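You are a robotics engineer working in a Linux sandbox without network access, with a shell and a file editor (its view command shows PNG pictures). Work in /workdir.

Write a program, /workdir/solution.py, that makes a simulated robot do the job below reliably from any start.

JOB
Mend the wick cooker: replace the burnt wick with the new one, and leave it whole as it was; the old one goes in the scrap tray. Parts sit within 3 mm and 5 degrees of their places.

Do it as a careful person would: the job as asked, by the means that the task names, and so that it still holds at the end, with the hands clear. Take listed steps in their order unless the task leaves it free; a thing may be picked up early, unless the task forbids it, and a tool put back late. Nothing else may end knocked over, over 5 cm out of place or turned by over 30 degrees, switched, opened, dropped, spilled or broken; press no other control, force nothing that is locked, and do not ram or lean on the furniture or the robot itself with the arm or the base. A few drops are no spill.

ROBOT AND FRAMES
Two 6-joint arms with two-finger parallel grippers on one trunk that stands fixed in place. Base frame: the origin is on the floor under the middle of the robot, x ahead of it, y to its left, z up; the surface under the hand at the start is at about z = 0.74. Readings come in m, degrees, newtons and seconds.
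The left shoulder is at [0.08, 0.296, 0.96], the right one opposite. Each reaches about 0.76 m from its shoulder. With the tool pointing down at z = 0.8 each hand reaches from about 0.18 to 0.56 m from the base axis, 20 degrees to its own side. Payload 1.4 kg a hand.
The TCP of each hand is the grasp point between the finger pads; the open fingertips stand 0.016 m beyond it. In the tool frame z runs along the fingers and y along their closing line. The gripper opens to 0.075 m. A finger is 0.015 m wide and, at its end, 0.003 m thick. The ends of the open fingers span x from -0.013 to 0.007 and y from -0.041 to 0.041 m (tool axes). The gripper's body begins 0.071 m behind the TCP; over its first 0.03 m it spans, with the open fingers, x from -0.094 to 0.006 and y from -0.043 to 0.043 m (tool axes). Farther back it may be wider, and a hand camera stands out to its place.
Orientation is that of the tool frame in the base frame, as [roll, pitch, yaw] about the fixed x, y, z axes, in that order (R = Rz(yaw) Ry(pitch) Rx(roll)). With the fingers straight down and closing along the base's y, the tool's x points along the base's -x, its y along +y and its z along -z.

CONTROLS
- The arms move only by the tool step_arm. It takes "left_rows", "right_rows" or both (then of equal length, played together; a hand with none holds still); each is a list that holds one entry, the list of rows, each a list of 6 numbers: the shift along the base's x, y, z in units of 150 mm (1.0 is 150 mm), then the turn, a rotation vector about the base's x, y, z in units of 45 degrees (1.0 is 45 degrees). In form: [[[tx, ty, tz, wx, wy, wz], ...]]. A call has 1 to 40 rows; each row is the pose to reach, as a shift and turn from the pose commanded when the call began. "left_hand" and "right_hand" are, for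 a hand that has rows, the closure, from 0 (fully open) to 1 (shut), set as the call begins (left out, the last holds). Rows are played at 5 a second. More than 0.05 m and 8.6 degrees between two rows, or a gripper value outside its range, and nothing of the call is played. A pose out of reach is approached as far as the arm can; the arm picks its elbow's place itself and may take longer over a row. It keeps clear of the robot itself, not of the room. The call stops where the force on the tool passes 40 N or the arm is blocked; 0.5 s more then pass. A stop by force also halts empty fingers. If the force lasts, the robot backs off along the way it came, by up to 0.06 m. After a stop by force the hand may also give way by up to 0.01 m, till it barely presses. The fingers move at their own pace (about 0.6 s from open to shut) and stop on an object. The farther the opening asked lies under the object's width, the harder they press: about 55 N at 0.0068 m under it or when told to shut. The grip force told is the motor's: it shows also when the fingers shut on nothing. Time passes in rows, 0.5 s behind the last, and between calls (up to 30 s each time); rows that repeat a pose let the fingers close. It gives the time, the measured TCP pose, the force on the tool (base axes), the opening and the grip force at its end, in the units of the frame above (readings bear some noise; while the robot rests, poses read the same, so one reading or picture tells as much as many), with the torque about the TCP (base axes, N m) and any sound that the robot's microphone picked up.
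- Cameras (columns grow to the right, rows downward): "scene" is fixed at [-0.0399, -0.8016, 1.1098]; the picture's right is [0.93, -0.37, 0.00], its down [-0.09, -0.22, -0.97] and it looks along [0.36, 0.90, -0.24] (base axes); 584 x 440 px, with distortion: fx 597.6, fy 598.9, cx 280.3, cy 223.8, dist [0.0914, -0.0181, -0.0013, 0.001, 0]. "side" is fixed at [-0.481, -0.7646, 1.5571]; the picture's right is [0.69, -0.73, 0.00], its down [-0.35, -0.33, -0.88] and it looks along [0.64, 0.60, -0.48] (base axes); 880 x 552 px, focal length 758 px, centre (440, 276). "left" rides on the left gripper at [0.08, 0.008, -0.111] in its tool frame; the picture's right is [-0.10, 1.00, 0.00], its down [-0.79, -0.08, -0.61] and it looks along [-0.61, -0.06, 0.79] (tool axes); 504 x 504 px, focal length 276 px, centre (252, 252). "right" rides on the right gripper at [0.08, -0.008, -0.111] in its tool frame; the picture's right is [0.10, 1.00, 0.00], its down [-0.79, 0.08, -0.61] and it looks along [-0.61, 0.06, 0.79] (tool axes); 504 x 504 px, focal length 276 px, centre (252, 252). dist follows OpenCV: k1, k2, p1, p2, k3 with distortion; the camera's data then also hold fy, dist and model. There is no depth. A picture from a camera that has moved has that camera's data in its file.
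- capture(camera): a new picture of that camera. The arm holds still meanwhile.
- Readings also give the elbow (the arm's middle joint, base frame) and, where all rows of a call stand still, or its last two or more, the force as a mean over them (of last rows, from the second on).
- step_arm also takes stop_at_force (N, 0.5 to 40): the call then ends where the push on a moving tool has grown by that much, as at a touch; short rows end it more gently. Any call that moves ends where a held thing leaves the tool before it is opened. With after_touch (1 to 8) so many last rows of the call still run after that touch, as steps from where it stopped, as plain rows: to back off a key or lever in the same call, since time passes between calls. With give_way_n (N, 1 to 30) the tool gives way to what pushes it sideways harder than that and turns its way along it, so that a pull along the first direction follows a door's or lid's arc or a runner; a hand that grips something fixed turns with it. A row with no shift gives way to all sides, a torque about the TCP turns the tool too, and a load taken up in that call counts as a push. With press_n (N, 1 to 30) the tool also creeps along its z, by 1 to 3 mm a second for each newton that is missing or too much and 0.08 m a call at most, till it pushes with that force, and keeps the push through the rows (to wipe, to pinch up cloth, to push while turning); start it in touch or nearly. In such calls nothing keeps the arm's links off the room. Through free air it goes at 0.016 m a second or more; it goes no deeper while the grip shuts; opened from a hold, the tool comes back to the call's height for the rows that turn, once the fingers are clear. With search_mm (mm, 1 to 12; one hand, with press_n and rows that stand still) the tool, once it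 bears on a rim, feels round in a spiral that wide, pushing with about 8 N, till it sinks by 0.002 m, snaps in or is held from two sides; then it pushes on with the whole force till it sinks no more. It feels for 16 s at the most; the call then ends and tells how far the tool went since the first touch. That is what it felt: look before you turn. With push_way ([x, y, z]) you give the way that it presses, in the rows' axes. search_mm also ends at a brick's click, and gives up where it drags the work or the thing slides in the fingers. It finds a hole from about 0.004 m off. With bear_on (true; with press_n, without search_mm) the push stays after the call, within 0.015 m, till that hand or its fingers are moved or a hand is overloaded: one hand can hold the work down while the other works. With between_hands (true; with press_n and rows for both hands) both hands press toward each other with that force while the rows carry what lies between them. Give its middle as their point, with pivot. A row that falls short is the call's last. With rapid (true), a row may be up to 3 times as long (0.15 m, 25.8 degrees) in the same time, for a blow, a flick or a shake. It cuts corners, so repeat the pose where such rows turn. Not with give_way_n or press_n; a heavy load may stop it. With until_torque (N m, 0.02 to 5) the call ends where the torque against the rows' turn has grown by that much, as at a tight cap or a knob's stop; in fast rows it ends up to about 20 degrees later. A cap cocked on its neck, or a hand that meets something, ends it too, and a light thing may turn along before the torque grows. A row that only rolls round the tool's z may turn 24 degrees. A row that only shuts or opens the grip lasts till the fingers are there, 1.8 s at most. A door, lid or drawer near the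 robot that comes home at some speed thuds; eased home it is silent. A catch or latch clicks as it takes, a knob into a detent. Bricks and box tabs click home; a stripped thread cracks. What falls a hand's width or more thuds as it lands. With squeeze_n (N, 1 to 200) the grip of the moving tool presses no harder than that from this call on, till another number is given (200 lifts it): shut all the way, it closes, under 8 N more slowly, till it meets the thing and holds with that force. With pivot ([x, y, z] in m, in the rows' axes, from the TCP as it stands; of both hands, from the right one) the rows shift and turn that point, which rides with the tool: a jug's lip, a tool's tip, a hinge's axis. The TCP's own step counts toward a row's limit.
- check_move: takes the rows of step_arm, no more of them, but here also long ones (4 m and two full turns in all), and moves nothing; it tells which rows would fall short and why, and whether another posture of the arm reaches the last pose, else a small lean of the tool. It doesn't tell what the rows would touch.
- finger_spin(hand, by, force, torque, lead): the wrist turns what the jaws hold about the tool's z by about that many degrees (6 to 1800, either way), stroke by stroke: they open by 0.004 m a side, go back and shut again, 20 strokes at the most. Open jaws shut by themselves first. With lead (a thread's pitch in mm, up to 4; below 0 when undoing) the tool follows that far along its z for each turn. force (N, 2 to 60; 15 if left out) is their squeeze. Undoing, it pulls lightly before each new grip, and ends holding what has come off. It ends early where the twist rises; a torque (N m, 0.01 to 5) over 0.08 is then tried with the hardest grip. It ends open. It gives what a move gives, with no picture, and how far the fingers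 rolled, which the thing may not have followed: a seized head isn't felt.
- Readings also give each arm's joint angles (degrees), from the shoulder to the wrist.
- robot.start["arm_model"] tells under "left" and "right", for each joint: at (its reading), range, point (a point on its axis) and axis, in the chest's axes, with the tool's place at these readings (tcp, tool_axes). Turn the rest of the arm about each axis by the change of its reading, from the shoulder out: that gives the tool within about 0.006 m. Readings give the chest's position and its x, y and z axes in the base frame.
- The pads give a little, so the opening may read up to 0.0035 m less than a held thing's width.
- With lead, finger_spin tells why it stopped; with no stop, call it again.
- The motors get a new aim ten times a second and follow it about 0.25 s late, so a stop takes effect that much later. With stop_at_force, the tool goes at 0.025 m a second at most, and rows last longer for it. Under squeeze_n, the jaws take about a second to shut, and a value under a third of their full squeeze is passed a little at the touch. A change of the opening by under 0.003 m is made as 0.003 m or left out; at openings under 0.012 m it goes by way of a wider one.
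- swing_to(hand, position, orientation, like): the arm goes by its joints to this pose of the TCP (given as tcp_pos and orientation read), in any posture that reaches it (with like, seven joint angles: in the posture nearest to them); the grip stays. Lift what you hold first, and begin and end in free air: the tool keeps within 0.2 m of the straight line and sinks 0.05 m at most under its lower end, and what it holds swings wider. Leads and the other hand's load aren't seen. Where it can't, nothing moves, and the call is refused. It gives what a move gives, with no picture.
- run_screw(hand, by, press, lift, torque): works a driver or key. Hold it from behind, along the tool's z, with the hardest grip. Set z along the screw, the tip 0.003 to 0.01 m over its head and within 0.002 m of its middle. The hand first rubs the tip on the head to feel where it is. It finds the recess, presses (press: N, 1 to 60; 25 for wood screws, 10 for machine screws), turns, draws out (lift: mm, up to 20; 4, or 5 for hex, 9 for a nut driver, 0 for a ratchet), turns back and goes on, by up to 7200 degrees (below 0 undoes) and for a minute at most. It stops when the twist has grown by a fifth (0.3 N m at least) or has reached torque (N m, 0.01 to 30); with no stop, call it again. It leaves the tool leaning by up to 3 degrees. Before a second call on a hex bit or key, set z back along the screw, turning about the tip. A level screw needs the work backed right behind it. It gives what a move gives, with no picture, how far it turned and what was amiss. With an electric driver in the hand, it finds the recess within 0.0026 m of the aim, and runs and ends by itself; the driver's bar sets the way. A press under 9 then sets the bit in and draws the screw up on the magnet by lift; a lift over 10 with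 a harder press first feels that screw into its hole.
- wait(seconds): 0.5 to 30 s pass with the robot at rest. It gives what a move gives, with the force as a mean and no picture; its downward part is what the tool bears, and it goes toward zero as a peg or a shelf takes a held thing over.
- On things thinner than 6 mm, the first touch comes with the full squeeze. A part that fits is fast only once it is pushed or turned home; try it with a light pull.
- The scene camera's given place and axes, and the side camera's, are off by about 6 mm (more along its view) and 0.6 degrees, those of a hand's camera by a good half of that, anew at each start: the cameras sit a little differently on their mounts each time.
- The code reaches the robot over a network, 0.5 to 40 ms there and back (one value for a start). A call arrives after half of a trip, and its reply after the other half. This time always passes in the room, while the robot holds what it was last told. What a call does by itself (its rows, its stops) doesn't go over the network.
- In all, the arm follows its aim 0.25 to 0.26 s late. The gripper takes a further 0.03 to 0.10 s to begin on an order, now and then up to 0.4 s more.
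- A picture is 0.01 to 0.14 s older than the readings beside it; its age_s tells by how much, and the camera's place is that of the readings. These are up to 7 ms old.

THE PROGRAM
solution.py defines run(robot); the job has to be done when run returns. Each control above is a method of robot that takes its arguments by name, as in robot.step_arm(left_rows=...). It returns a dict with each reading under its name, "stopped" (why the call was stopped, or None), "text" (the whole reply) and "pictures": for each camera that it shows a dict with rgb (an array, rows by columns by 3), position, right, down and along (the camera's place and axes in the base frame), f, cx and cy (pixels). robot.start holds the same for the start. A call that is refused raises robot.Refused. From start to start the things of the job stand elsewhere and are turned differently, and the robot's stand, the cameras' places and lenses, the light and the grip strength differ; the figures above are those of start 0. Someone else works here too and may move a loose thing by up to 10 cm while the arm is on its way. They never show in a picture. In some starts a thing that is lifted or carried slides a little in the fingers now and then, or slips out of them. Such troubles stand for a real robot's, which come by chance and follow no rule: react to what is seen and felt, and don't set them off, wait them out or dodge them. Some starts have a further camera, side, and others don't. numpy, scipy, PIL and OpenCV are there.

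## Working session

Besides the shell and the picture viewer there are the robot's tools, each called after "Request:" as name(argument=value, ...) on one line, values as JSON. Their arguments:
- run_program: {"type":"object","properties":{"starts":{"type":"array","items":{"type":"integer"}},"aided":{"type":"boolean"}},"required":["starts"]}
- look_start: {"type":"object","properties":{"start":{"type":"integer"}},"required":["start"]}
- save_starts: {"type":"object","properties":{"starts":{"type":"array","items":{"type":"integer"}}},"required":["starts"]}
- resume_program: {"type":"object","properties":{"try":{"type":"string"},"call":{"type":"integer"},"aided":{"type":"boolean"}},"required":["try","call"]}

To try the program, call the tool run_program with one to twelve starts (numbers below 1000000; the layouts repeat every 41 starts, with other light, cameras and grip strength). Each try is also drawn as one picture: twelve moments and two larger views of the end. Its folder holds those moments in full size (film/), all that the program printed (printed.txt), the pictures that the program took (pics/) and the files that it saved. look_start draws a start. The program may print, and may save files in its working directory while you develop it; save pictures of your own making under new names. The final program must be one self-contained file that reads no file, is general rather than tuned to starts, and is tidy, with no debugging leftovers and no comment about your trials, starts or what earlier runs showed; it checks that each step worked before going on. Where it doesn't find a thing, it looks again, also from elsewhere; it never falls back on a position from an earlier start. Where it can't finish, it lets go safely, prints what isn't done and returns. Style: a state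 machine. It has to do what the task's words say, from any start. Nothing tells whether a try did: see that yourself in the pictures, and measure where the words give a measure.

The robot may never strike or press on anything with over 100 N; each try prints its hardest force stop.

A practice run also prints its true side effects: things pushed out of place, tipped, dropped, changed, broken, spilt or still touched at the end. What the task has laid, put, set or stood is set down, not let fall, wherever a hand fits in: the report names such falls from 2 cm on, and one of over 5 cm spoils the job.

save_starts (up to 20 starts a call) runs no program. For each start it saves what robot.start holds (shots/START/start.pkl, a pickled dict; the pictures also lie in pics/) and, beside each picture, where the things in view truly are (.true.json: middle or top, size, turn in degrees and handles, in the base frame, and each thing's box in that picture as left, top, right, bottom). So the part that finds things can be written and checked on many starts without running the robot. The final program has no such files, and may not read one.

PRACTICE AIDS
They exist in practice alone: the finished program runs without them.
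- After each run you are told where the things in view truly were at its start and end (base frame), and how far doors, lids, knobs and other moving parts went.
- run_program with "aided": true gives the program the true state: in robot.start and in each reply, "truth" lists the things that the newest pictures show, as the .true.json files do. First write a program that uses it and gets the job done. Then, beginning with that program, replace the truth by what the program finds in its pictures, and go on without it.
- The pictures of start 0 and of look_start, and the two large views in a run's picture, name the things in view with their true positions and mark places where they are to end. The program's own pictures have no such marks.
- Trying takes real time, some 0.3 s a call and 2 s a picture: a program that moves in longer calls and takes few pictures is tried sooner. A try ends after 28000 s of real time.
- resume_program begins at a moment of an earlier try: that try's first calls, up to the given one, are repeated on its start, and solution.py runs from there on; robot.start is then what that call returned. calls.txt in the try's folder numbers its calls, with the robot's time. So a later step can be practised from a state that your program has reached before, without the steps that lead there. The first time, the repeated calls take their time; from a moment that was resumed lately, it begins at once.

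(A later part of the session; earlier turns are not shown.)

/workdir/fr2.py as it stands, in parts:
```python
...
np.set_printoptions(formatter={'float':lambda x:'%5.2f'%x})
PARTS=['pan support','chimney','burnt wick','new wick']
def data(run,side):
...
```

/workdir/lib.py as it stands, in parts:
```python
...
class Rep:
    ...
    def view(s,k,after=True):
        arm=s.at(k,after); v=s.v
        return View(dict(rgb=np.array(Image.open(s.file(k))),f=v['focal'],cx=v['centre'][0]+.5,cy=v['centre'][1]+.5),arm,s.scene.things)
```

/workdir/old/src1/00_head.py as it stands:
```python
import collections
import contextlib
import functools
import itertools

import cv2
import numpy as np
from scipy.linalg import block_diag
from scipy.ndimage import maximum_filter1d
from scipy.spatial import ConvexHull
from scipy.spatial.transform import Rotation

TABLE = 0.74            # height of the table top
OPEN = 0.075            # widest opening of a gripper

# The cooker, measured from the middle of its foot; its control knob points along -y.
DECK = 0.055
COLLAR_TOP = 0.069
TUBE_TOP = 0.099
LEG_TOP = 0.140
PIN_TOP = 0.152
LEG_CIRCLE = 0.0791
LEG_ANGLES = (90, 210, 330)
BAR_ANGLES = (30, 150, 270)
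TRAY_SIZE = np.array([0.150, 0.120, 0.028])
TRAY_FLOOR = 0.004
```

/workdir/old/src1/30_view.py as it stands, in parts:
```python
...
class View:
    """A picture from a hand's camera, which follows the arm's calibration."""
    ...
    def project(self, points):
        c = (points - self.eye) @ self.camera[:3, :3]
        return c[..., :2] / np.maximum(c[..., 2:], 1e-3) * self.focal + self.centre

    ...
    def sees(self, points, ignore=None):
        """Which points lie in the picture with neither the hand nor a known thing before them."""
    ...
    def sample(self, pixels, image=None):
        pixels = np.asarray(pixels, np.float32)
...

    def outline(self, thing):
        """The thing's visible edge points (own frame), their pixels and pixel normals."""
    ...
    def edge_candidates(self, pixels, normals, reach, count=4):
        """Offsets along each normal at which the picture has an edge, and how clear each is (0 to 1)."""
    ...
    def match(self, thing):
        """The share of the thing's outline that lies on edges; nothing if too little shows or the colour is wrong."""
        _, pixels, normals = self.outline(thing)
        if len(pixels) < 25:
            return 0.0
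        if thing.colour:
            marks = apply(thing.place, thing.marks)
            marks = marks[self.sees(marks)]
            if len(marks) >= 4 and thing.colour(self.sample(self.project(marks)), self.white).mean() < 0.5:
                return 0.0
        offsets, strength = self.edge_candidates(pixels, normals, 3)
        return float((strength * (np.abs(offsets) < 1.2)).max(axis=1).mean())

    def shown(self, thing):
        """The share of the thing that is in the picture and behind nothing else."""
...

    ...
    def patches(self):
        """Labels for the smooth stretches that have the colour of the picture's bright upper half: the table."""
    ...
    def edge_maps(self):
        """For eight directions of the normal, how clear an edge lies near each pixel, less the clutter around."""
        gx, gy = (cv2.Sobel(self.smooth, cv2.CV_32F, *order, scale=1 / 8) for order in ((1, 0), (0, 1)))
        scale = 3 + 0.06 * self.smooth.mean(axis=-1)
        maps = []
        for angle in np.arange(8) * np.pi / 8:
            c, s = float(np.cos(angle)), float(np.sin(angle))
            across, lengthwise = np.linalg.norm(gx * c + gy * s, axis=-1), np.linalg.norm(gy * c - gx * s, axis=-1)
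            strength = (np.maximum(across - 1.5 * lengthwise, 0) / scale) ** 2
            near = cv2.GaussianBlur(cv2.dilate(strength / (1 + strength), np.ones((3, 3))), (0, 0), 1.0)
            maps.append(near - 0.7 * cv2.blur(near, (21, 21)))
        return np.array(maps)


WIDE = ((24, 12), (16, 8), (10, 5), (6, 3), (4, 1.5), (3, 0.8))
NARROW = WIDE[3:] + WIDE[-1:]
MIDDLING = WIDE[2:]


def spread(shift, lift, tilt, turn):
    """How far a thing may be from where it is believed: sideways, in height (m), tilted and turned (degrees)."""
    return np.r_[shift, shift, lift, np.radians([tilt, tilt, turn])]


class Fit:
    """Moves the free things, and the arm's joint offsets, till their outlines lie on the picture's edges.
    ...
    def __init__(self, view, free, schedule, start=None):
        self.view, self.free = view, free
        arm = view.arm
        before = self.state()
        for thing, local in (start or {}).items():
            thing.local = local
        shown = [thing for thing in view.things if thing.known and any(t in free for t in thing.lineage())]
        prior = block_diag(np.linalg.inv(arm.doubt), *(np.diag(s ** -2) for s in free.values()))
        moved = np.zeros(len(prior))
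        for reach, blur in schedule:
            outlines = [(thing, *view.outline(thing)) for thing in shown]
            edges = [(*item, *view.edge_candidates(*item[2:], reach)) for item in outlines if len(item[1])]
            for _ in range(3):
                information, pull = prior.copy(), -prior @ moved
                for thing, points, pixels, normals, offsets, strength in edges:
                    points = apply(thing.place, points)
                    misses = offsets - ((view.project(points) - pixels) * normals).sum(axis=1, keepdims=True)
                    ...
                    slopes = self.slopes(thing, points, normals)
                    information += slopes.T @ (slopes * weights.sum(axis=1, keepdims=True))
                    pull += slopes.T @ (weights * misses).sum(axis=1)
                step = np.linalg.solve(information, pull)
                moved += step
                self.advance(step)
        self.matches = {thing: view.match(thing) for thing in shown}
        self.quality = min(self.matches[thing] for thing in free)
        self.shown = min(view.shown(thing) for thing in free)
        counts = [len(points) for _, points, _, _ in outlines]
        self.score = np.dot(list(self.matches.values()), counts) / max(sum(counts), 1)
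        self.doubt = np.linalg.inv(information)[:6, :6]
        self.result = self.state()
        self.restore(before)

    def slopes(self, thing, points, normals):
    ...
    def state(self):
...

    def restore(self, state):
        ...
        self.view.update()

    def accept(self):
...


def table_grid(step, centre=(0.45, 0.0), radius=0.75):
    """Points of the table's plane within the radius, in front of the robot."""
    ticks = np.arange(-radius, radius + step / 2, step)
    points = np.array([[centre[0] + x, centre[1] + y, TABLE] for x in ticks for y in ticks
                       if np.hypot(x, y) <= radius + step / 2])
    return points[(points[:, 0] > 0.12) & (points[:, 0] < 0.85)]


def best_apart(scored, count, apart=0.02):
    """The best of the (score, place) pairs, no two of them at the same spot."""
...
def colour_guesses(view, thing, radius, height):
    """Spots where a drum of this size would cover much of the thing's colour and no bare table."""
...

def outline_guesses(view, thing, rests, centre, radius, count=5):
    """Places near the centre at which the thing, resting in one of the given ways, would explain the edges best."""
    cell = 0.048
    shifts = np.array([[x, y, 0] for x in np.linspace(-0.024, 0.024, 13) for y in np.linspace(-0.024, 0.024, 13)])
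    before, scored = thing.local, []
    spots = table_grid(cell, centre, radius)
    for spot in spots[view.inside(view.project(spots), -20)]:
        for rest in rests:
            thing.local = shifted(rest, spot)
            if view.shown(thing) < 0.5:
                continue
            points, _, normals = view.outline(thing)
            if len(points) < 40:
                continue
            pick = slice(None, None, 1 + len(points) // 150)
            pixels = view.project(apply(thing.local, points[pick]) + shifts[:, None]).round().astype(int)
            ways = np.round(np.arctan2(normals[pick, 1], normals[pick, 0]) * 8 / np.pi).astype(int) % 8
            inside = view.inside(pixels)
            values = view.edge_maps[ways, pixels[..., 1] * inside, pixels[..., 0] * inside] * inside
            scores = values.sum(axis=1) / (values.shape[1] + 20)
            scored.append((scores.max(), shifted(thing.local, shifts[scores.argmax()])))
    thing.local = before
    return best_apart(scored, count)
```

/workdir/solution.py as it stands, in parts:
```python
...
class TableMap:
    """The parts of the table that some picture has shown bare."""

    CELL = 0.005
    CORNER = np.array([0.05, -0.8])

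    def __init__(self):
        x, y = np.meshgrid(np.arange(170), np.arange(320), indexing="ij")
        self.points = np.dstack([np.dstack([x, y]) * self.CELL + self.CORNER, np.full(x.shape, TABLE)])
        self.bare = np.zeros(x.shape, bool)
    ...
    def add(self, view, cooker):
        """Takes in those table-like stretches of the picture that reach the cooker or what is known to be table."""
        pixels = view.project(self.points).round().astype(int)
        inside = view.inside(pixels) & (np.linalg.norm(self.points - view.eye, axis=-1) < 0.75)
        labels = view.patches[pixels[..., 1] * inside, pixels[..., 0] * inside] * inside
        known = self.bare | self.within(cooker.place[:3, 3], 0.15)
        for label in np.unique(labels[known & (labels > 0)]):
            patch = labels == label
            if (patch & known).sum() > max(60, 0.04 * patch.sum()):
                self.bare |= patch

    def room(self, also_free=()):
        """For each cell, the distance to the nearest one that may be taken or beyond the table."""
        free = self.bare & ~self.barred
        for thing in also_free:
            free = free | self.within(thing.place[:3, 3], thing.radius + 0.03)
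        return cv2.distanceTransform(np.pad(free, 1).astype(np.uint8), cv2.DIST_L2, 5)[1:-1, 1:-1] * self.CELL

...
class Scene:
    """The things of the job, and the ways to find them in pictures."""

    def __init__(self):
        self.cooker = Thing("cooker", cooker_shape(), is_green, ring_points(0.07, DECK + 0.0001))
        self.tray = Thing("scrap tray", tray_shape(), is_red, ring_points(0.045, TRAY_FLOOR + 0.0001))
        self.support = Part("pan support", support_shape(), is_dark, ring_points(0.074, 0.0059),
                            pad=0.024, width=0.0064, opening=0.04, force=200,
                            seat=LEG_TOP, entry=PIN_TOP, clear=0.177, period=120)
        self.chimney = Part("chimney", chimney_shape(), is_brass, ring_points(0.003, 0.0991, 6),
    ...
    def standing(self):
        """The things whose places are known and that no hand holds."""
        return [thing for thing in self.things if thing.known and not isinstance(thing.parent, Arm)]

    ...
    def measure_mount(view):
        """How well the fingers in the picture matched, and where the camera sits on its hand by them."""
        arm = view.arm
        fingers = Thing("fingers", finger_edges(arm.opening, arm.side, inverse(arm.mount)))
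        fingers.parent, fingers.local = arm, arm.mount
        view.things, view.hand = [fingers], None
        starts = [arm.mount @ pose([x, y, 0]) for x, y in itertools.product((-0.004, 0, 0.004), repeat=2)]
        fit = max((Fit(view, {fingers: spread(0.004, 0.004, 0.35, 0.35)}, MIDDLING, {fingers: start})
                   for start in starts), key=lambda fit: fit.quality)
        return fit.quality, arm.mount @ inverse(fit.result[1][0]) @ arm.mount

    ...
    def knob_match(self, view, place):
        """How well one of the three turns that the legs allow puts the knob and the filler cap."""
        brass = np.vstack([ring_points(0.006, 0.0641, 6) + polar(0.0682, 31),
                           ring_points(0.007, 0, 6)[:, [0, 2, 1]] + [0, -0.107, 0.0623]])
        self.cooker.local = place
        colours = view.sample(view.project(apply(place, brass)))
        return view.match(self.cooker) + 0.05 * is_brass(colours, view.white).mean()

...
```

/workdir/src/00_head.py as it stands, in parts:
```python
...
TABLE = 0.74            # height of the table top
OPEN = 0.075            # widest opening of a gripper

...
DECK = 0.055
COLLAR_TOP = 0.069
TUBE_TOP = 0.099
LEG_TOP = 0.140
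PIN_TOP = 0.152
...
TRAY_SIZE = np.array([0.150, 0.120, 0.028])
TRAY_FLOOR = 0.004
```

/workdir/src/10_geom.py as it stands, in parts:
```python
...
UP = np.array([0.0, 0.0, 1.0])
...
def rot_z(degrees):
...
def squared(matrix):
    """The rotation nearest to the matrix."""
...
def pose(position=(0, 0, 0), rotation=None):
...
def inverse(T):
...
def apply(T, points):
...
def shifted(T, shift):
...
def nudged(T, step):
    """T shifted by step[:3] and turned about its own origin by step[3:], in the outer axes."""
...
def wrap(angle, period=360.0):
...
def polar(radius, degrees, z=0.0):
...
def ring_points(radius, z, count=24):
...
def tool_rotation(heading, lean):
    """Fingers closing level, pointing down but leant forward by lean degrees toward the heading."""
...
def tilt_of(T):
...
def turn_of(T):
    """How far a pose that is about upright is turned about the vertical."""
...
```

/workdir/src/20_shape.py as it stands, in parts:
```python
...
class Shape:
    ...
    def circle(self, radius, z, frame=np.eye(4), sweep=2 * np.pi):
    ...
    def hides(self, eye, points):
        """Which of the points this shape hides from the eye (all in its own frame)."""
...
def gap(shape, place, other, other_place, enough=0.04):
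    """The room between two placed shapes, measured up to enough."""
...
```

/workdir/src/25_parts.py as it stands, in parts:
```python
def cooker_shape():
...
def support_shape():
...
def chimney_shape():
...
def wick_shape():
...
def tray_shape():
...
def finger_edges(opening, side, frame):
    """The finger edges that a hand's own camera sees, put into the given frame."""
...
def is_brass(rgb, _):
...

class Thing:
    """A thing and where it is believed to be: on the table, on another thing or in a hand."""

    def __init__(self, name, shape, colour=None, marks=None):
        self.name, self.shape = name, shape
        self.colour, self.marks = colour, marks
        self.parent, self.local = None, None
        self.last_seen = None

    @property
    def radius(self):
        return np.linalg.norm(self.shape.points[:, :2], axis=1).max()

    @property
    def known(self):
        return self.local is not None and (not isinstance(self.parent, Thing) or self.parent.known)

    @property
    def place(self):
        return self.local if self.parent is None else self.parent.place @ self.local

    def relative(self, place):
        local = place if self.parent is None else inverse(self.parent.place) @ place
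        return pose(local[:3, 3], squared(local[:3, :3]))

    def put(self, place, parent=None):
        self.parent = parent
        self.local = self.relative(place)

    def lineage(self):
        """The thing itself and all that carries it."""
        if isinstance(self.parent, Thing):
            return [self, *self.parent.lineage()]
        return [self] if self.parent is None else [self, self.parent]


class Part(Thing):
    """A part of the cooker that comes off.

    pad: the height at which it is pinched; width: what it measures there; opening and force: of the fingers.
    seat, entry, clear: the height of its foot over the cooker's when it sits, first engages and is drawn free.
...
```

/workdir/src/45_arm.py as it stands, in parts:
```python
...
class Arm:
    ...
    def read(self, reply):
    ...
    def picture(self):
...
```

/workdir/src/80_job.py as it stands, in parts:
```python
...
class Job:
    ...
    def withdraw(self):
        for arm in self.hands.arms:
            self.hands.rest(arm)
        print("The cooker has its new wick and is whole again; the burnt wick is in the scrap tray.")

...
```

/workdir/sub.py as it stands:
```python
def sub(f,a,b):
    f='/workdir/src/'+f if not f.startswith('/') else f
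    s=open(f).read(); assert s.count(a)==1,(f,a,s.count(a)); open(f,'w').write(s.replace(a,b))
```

```bash
cd /workdir; python3 - <<'E'
from sub import sub
# ---- parts
s=open('src/25_parts.py').read()
i=s.index('class Thing:')
s=s[:i]+'''class Thing:
    """A thing and where it is believed to be: on the table, on another thing or in a hand.

    marks: points of it that have the given colour; period: the turn after which it looks the same, 0 if it is round."""

    def __init__(self, name, shape, colour=None, marks=None, period=360):
        self.name, self.shape = name, shape
        self.colour, self.marks, self.period = colour, marks, period
        self.parent, self.local = None, None
        self.last_seen = None

    @property
    def radius(self):
        return np.linalg.norm(self.shape.points[:, :2], axis=1).max()

    @property
    def known(self):
        return self.local is not None and (not isinstance(self.parent, Thing) or self.parent.known)

    @property
    def place(self):
        return self.local if self.parent is None else self.parent.place @ self.local

    def relative(self, place):
        local = place if self.parent is None else inverse(self.parent.place) @ place
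        return pose(local[:3, 3], squared(local[:3, :3]))

    def put(self, place, parent=None):
        self.parent = parent
        self.local = self.relative(place)

    def lose(self):
        self.last_seen = self.place
        self.parent, self.local = None, None

    def lineage(self):
        """The thing itself and all that carries it."""
        if isinstance(self.parent, Thing):
            return [self, *self.parent.lineage()]
        return [self] if self.parent is None else [self, self.parent]


class Part(Thing):
    """A part of the cooker that comes off.

    pad: the height at which it is pinched; width: what it measures there; opening and force: of the fingers.
    seat, entry, clear: the height of its foot over the cooker's when it sits, first engages and is drawn free."""

    def __init__(self, *looks, weight, pad, width, opening, force, seat, entry, clear):
        super().__init__(*looks)
        self.weight, self.pad, self.width, self.opening, self.force = weight, pad, width, opening, force
        self.seat, self.entry, self.clear = seat, entry, clear

    def grasp(self, heading, lean, along=0.0):
        """The tool's pose in the part's frame."""
        return pose(polar(along, heading, self.pad), tool_rotation(heading, lean)) @ pose([0, 0, -0.009])

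    def fills(self, opening):
        """Whether fingers shut to this opening have the part between them."""
        return self.width / 2 < opening < self.width + 0.006
'''
s='# ---------------------------------------------------------------- the things of the job\n\n'+s
open('src/25_parts.py','w').write(s+'\n\n')

# ---- view
sub('30_view.py','''        """The share of the thing's outline that lies on edges; nothing if too little shows or the colour is wrong."""
        _, pixels, normals = self.outline(thing)
        if len(pixels) < 25:
            return 0.0
        if thing.colour:
            marks = apply(thing.place, thing.marks)
            marks = marks[self.sees(marks)]
            if len(marks) >= 4 and thing.colour(self.sample(self.project(marks)), self.white).mean() < 0.5:
                return 0.0
        offsets, strength = self.edge_candidates(pixels, normals, 3)
        return float((strength * (np.abs(offsets) < 1.2)).max(axis=1).mean())
''','''        """The share of the thing's outline that lies on edges; nothing if too little of it shows."""
        _, pixels, normals = self.outline(thing)
        if len(pixels) < 25:
            return 0.0
        offsets, strength = self.edge_candidates(pixels, normals, 3)
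        return float((strength * (np.abs(offsets) < 1.2)).max(axis=1).mean())

    def wrong_colour(self, thing):
        marks = apply(thing.place, thing.marks)
        marks = marks[self.sees(marks)]
        return len(marks) >= 4 and thing.colour(self.sample(self.project(marks)), self.white).mean() < 0.4
''')
sub('30_view.py','''        return np.array(maps)

''','''        return np.array(maps)

    def unexplained_edges(self):
        """The edge maps without the hand and without the outlines of the things that are known."""
        grid = np.dstack(np.meshgrid(np.arange(4, self.width, 8), np.arange(4, self.height, 8)))
        rays = np.dstack([(grid - self.centre) / self.focal, np.ones(grid.shape[:2])]).reshape(-1, 3)
        hand = self.hand.hides(self.arm.mount[:3, 3], apply(self.arm.mount, 0.25 * rays)).reshape(grid.shape[:2])
        taken = cv2.resize(hand.astype(np.uint8), (self.width, self.height), interpolation=cv2.INTER_NEAREST)
        for thing in self.things:
            for pixel in self.outline(thing)[1].round().astype(int) if thing.known else ():
                cv2.circle(taken, pixel.tolist(), 2, 1, -1)
        return self.edge_maps * (1 - taken)

''')
sub('30_view.py','''        prior = block_diag(np.linalg.inv(arm.doubt), *(np.diag(s ** -2) for s in free.values()))
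''','''        prior = block_diag(np.linalg.inv(arm.doubt), *map(self.certainty, free))
''')
sub('30_view.py','''        self.shown = min(view.shown(thing) for thing in free)
''','''        self.shown = min(view.shown(thing) for thing in free)
        self.miscoloured = any(view.wrong_colour(thing) for thing in free if thing.colour)
''')
sub('30_view.py','''        self.doubt = np.linalg.inv(information)[:6, :6]
        self.result = self.state()
        self.restore(before)
''','''        self.strain = np.abs(moved[6:] / np.concatenate(list(free.values()))).max()
        self.doubt = np.linalg.inv(information)[:6, :6]
        self.result = self.state()
        self.places = {thing: thing.place for thing in free}
        self.restore(before)

    def certainty(self, thing):
        """How firmly the thing is held where it starts; a round one isn't let spin."""
        axis = np.r_[0, 0, 0, thing.place[:3, 2]]
        return np.diag(self.free[thing] ** -2) + np.outer(axis, axis) * 1e6 * (not thing.period)

    def polished(self):
        """The fit, carried on from its result for as long as its start holds it back."""
        fit = self
        for _ in range(3):
            if fit.strain > 1.5:
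                fit = Fit(self.view, self.free, MIDDLING, dict(zip(self.free, fit.result[1])))
        return max(self, fit, key=lambda either: either.score)
''')
s=open('src/30_view.py').read()
i=s.index('def outline_guesses')
s=s[:i]+'''def outline_guesses(view, thing, rests, centre, radius, count):
    """Places near the centre at which the thing, resting in one of the given ways, would explain the edges best."""
    ticks = np.linspace(-0.048, 0.048, 25)
    shifts = np.array([[x, y, 0] for x in ticks for y in ticks])
    edges, scored = view.unexplained_edges(), []
    spots = table_grid(0.096, centre, radius)
    for spot, rest in itertools.product(spots[view.inside(view.project(spots), -60)], rests):
        place = shifted(rest, spot)
        eye = apply(inverse(place), view.eye)
        points, tangents = thing.shape.edges(eye)
        facing = np.flatnonzero(~thing.shape.hides(eye, points))
        facing = facing[::1 + len(facing) // 120]
        points, ahead = apply(place, points[facing]), apply(place, points[facing] + 1e-4 * tangents[facing])
        along = view.project(ahead) - view.project(points)
        ways = np.round(np.arctan2(-along[:, 0], along[:, 1]) * 8 / np.pi).astype(int) % 8
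        pixels = view.project(points + shifts[:, None]).round().astype(int)
        inside = view.inside(pixels)
        scores = (edges[ways, pixels[..., 1] * inside, pixels[..., 0] * inside] * inside).mean(axis=1)
        scored.append((scores.max(), shifted(place, shifts[scores.argmax()])))
    return best_apart(scored, count)


'''
open('src/30_view.py','w').write(s)
E
cat > /workdir/src/50_scene.py <<'E'


# ---------------------------------------------------------------- what is where

GOOD_MATCH, FAIR_MATCH, FOUND_MATCH = 0.6, 0.45, 0.52
STANDING = spread(0.02, 0.0003, 0.1, 15)
STEADY = spread(0.005, 0.0003, 0.1, 2)
SEATED = spread(0.003, 0.003, 2, 5)
HELD = spread(0.008, 0.006, 4, 4)
FALLEN = spread(0.012, 0.012, 10, 15)


class TableMap:
    """The parts of the table that some picture has shown bare."""

    CELL = 0.005
    CORNER = np.array([0.05, -0.8])

    def __init__(self):
        x, y = np.meshgrid(np.arange(170), np.arange(320), indexing="ij")
        self.points = np.dstack([np.dstack([x, y]) * self.CELL + self.CORNER, np.full(x.shape, TABLE)])
        self.bare = np.zeros(x.shape, bool)
        self.barred = np.zeros(x.shape, bool)

    def within(self, centre, radius):
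        return np.linalg.norm(self.points[..., :2] - centre[:2], axis=-1) < radius

    def add(self, view, cooker):
        """Takes in those table-like stretches of the picture that reach the cooker or what is known to be table."""
        pixels = view.project(self.points).round().astype(int)
        inside = view.inside(pixels) & (np.linalg.norm(self.points - view.eye, axis=-1) < 0.75)
        labels = view.patches[pixels[..., 1] * inside, pixels[..., 0] * inside] * inside
        known = self.bare | self.within(cooker.place[:3, 3], 0.15)
        for label in np.unique(labels[known & (labels > 0)]):
            patch = labels == label
            if (patch & known).sum() > max(60, 0.04 * patch.sum()):
                self.bare |= patch

    def room(self, also_free=()):
        """For each cell, the distance to the nearest one that may be taken or beyond the table."""
        free = self.bare & ~self.barred
        for thing in also_free:
            free = free | self.within(thing.place[:3, 3], thing.radius + 0.03)
        return cv2.distanceTransform(np.pad(free, 1).astype(np.uint8), cv2.DIST_L2, 5)[1:-1, 1:-1] * self.CELL

    def cell(self, point):
        index = np.round((point[:2] - self.CORNER) / self.CELL).astype(int)
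        return tuple(np.clip(index, 0, np.array(self.bare.shape) - 1))


class Scene:
    """The things of the job, and the ways to find them in pictures."""

    def __init__(self):
        self.cooker = Thing("cooker", cooker_shape(), is_green, ring_points(0.07, DECK + 0.0001))
        self.tray = Thing("scrap tray", tray_shape(), is_red, ring_points(0.055, TRAY_FLOOR + 0.0001))
        self.support = Part("pan support", support_shape(), is_dark, ring_points(0.074, 0.0059), 120,
                            weight=3.0, pad=0.017, width=0.0064, opening=0.04, force=200,
                            seat=LEG_TOP, entry=PIN_TOP, clear=0.18)
        self.chimney = Part("chimney", chimney_shape(), is_brass, ring_points(0.003, 0.0991, 6), 120,
                            weight=1.4, pad=0.0895, width=0.015, opening=0.04, force=200,
                            seat=DECK, entry=COLLAR_TOP, clear=0.127)
        self.burnt, self.fresh = (Part(name, wick_shape(), colour, ring_points(0.0255, 0.0501), 0,
                                       weight=0.4, pad=0.028, width=0.055, opening=OPEN, force=30,
                                       seat=DECK, entry=TUBE_TOP, clear=0.122)
                                  for name, colour in (("burnt wick", is_dark), ("new wick", is_pale)))
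        self.parts = [self.support, self.chimney, self.burnt, self.fresh]
        self.things = [self.cooker, self.tray, *self.parts]
        for part in (self.support, self.chimney, self.burnt):
            part.parent, part.local = self.cooker, pose(part.seat * UP)
        self.table = TableMap()

    def look(self, arm):
        return View(arm.picture(), arm, self.things)

    def standing(self):
        """The things whose places are known and that no hand holds."""
        return [thing for thing in self.things if thing.known and not isinstance(thing.parent, Arm)]

    def home(self, part):
        return self.tray if part is self.burnt else self.cooker

    def is_home(self, part):
        """Whether the part is where the job wants it at the end."""
        if part.parent is not self.home(part):
            return False
        if part is self.burnt:
            return part.local[2, 3] < 0.04
        turned = wrap(turn_of(part.local), part.period) if part.period else 0
        return np.linalg.norm(part.local[:3, 3] - part.seat * UP) < 0.0028 and max(tilt_of(part.local), abs(turned)) < 4

    def bearer(self, part, place):
        """What a part at this place rests on: the tray, the cooker, or None for the table."""
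        middle = apply(place, part.shape.cloud.mean(axis=0))
        if self.tray.known and (np.abs(apply(inverse(self.tray.place), middle))[:2] < TRAY_SIZE[:2] / 2).all():
            return self.tray
        if self.cooker.known and np.linalg.norm((middle - self.cooker.place[:3, 3])[:2]) < 0.1:
            return self.cooker
        return None

    # ---- measuring

    @staticmethod
    def measure_mount(view):
        """How well the fingers in the picture matched, and where the camera sits on its hand by them."""
        arm = view.arm
        fingers = Thing("fingers", finger_edges(arm.opening, arm.side, inverse(arm.mount)))
        fingers.parent, fingers.local = arm, arm.mount
        view.things, view.hand = [fingers], None
        starts = [arm.mount @ pose([x, y, 0]) for x, y in itertools.product((-0.004, 0, 0.004), repeat=2)]
        fit = max((Fit(view, {fingers: spread(0.004, 0.004, 0.35, 0.35)}, MIDDLING, {fingers: start})
                   for start in starts), key=lambda fit: fit.quality)
        return fit.quality, arm.mount @ inverse(fit.result[1][0]) @ arm.mount

    @staticmethod
    def accept_best(fits, least=FAIR_MATCH):
        best = max((fit for fit in fits if fit.quality >= least), key=lambda fit: fit.score, default=None)
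        if best:
            best.accept()
        return best is not None

    def refit(self, view, free):
        """Measures standing things that should be about where they are believed to be."""
        fits = [Fit(view, free, schedule).polished() for schedule in (NARROW, WIDE)]
        if max(fit.quality for fit in fits) < GOOD_MATCH:
            best = max(fits, key=lambda fit: fit.score)
            worst = min(free, key=best.matches.get)
            steps = np.diag(free[worst] * np.repeat([0.7, 2], 3))[:6 if worst.period else 5]
            for step in np.vstack([steps, -steps]):
                if np.abs(step[:3]).max() > 0.002 or np.abs(step[3:]).max() > 0.03:
                    fits.append(Fit(view, free, WIDE[1:], {worst: worst.relative(nudged(worst.place, step))}).polished())
        return self.accept_best(fits)

    def refit_load(self, view):
        """Measures the part in the hand, which may have slid down or swung between the fingers."""
        arm, part = view.arm, view.arm.load
        fits = [Fit(view, {part: HELD}, NARROW).polished()]
        if fits[0].quality < GOOD_MATCH:
            for drop, swung in itertools.product((0, 0.008, 0.016, 0.024), (0, -12, 12)):
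                hand = nudged(arm.place, np.r_[-drop * UP, np.radians(swung) * arm.place[:3, 1]])
                fits.append(Fit(view, {part: HELD}, WIDE[1:], {part: part.relative(hand @ part.local)}).polished())
        return self.accept_best(fits)

    # ---- finding

    def find_cooker(self, view):
        cooker = self.cooker
        free = {cooker: spread(0.04, 0.0003, 0.1, 20)}
        fits = [Fit(view, free, WIDE[:1] + WIDE, {cooker: guess @ pose(rotation=rot_z(turn))})
                for guess in colour_guesses(view, cooker, 0.095, 0.05) for turn in range(0, 120, 20)]
        if not self.accept_best(fit for fit in fits if fit.shown > 0.7 and fit.score > FAIR_MATCH and not fit.miscoloured):
            return False
        choices = [cooker.local @ pose(rotation=rot_z(turn)) for turn in (0, 120, 240)]
        cooker.local = max(choices, key=lambda choice: self.knob_match(view, choice))
        return True

    def knob_match(self, view, place):
        """How well one of the three turns that the legs allow puts the knob and the filler cap."""
        if self.cooker.last_seen is not None:
            return -abs(turn_of(inverse(self.cooker.last_seen) @ place))
        brass = np.vstack([ring_points(0.006, 0.0641, 6) + polar(0.0682, 31),
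                           ring_points(0.007, 0, 6)[:, [0, 2, 1]] + [0, -0.107, 0.0623]])
        self.cooker.local = place
        colours = view.sample(view.project(apply(place, brass)))
        return view.match(self.cooker) + 0.05 * is_brass(colours, view.white).mean()

    def find_tray(self, view):
        tray = self.tray
        fits = [Fit(view, {tray: STANDING}, WIDE, {tray: guess @ pose(rotation=rot_z(turn))})
                for guess in colour_guesses(view, tray, 0.068, 0.028) for turn in range(0, 180, 30)]
        return self.accept_best(fit for fit in fits if fit.shown > 0.7 and not fit.miscoloured)

    def drop_guesses(self, part):
        """Where the part would be if it had fallen straight down from where it was last seen."""
        last = part.last_seen
        guesses = [shifted(last, -drop * UP) for drop in (0, 0.012, 0.024) if last[2, 3] - drop > TABLE]
        upright = rot_z(turn_of(last))
        if self.bearer(part, last) is self.cooker:
            return guesses + [pose(apply(self.cooker.place, (part.seat + lift) * UP), upright) for lift in (0, 0.012)]
        return guesses + [pose([*last[:2, 3], TABLE], upright)]

    def accept_part(self, view, part, guesses, freedom):
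        """Fits the part from each guess, and takes the best place that nothing else takes up."""
        def possible(fit):
            place = fit.places[part]
            return (fit.shown > 0.5 and not fit.miscoloured and apply(place, part.shape.cloud)[:, 2].min() > TABLE - 0.006
                    and all(gap(part.shape, place, other.shape, other.place) > -0.004 for other in self.standing()))

        fits = [Fit(view, {part: freedom}, WIDE[1:], {part: guess}).polished() for guess in guesses]
        if not self.accept_best(filter(possible, fits), FOUND_MATCH):
            return False
        place = part.place
        if part.period and part.last_seen is not None:
            turned = turn_of(inverse(part.last_seen) @ place)
            place = place @ pose(rotation=rot_z(wrap(turned, part.period) - turned))
        part.put(place, self.bearer(part, place))
        return True

    def find_part(self, view, part, radius):
        """Looks for the part under where it was last seen, then within the radius of that."""
        centre = TABLE_MIDDLE if part.last_seen is None else part.last_seen[:3, 3]
        if part.last_seen is not None and self.accept_part(view, part, self.drop_guesses(part), FALLEN):
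            return True
        rests = [pose(rotation=rot_z(turn)) for turn in range(0, part.period or 1, 30)]
        guesses = [guess @ pose(rotation=rot_z(turn)) for guess in outline_guesses(view, part, rests, centre, radius, 4)
                   for turn in ((-20, -10, 0, 10, 20) if part.period else (0,))]
        return self.accept_part(view, part, guesses, STANDING)

    def find(self, view, thing, radius=0.9):
        if thing is self.cooker:
            return self.find_cooker(view)
        if thing is self.tray:
            return self.find_tray(view)
        return self.find_part(view, thing, radius)
E
cd /workdir; python3 - <<'E'
from sub import sub
sub('00_head.py','OPEN = 0.075 ','TABLE_MIDDLE = (0.45, 0.0)\nOPEN = 0.075 ')
sub('30_view.py','def table_grid(step, centre=(0.45, 0.0), radius=0.75):','def table_grid(step, centre, radius):')
sub('30_view.py','''    ticks = np.arange(-radius, radius + step / 2, step)
    points = np.array([[centre''','''    ticks = step * np.arange(-round(radius / step), round(radius / step) + 1)
    points = np.array([[centre''')
sub('30_view.py','(points[:, 0] > 0.12) & (points[:, 0] < 0.85)','(points[:, 0] > 0.08) & (points[:, 0] < 0.85)')
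E
```

```text
(no output)
```

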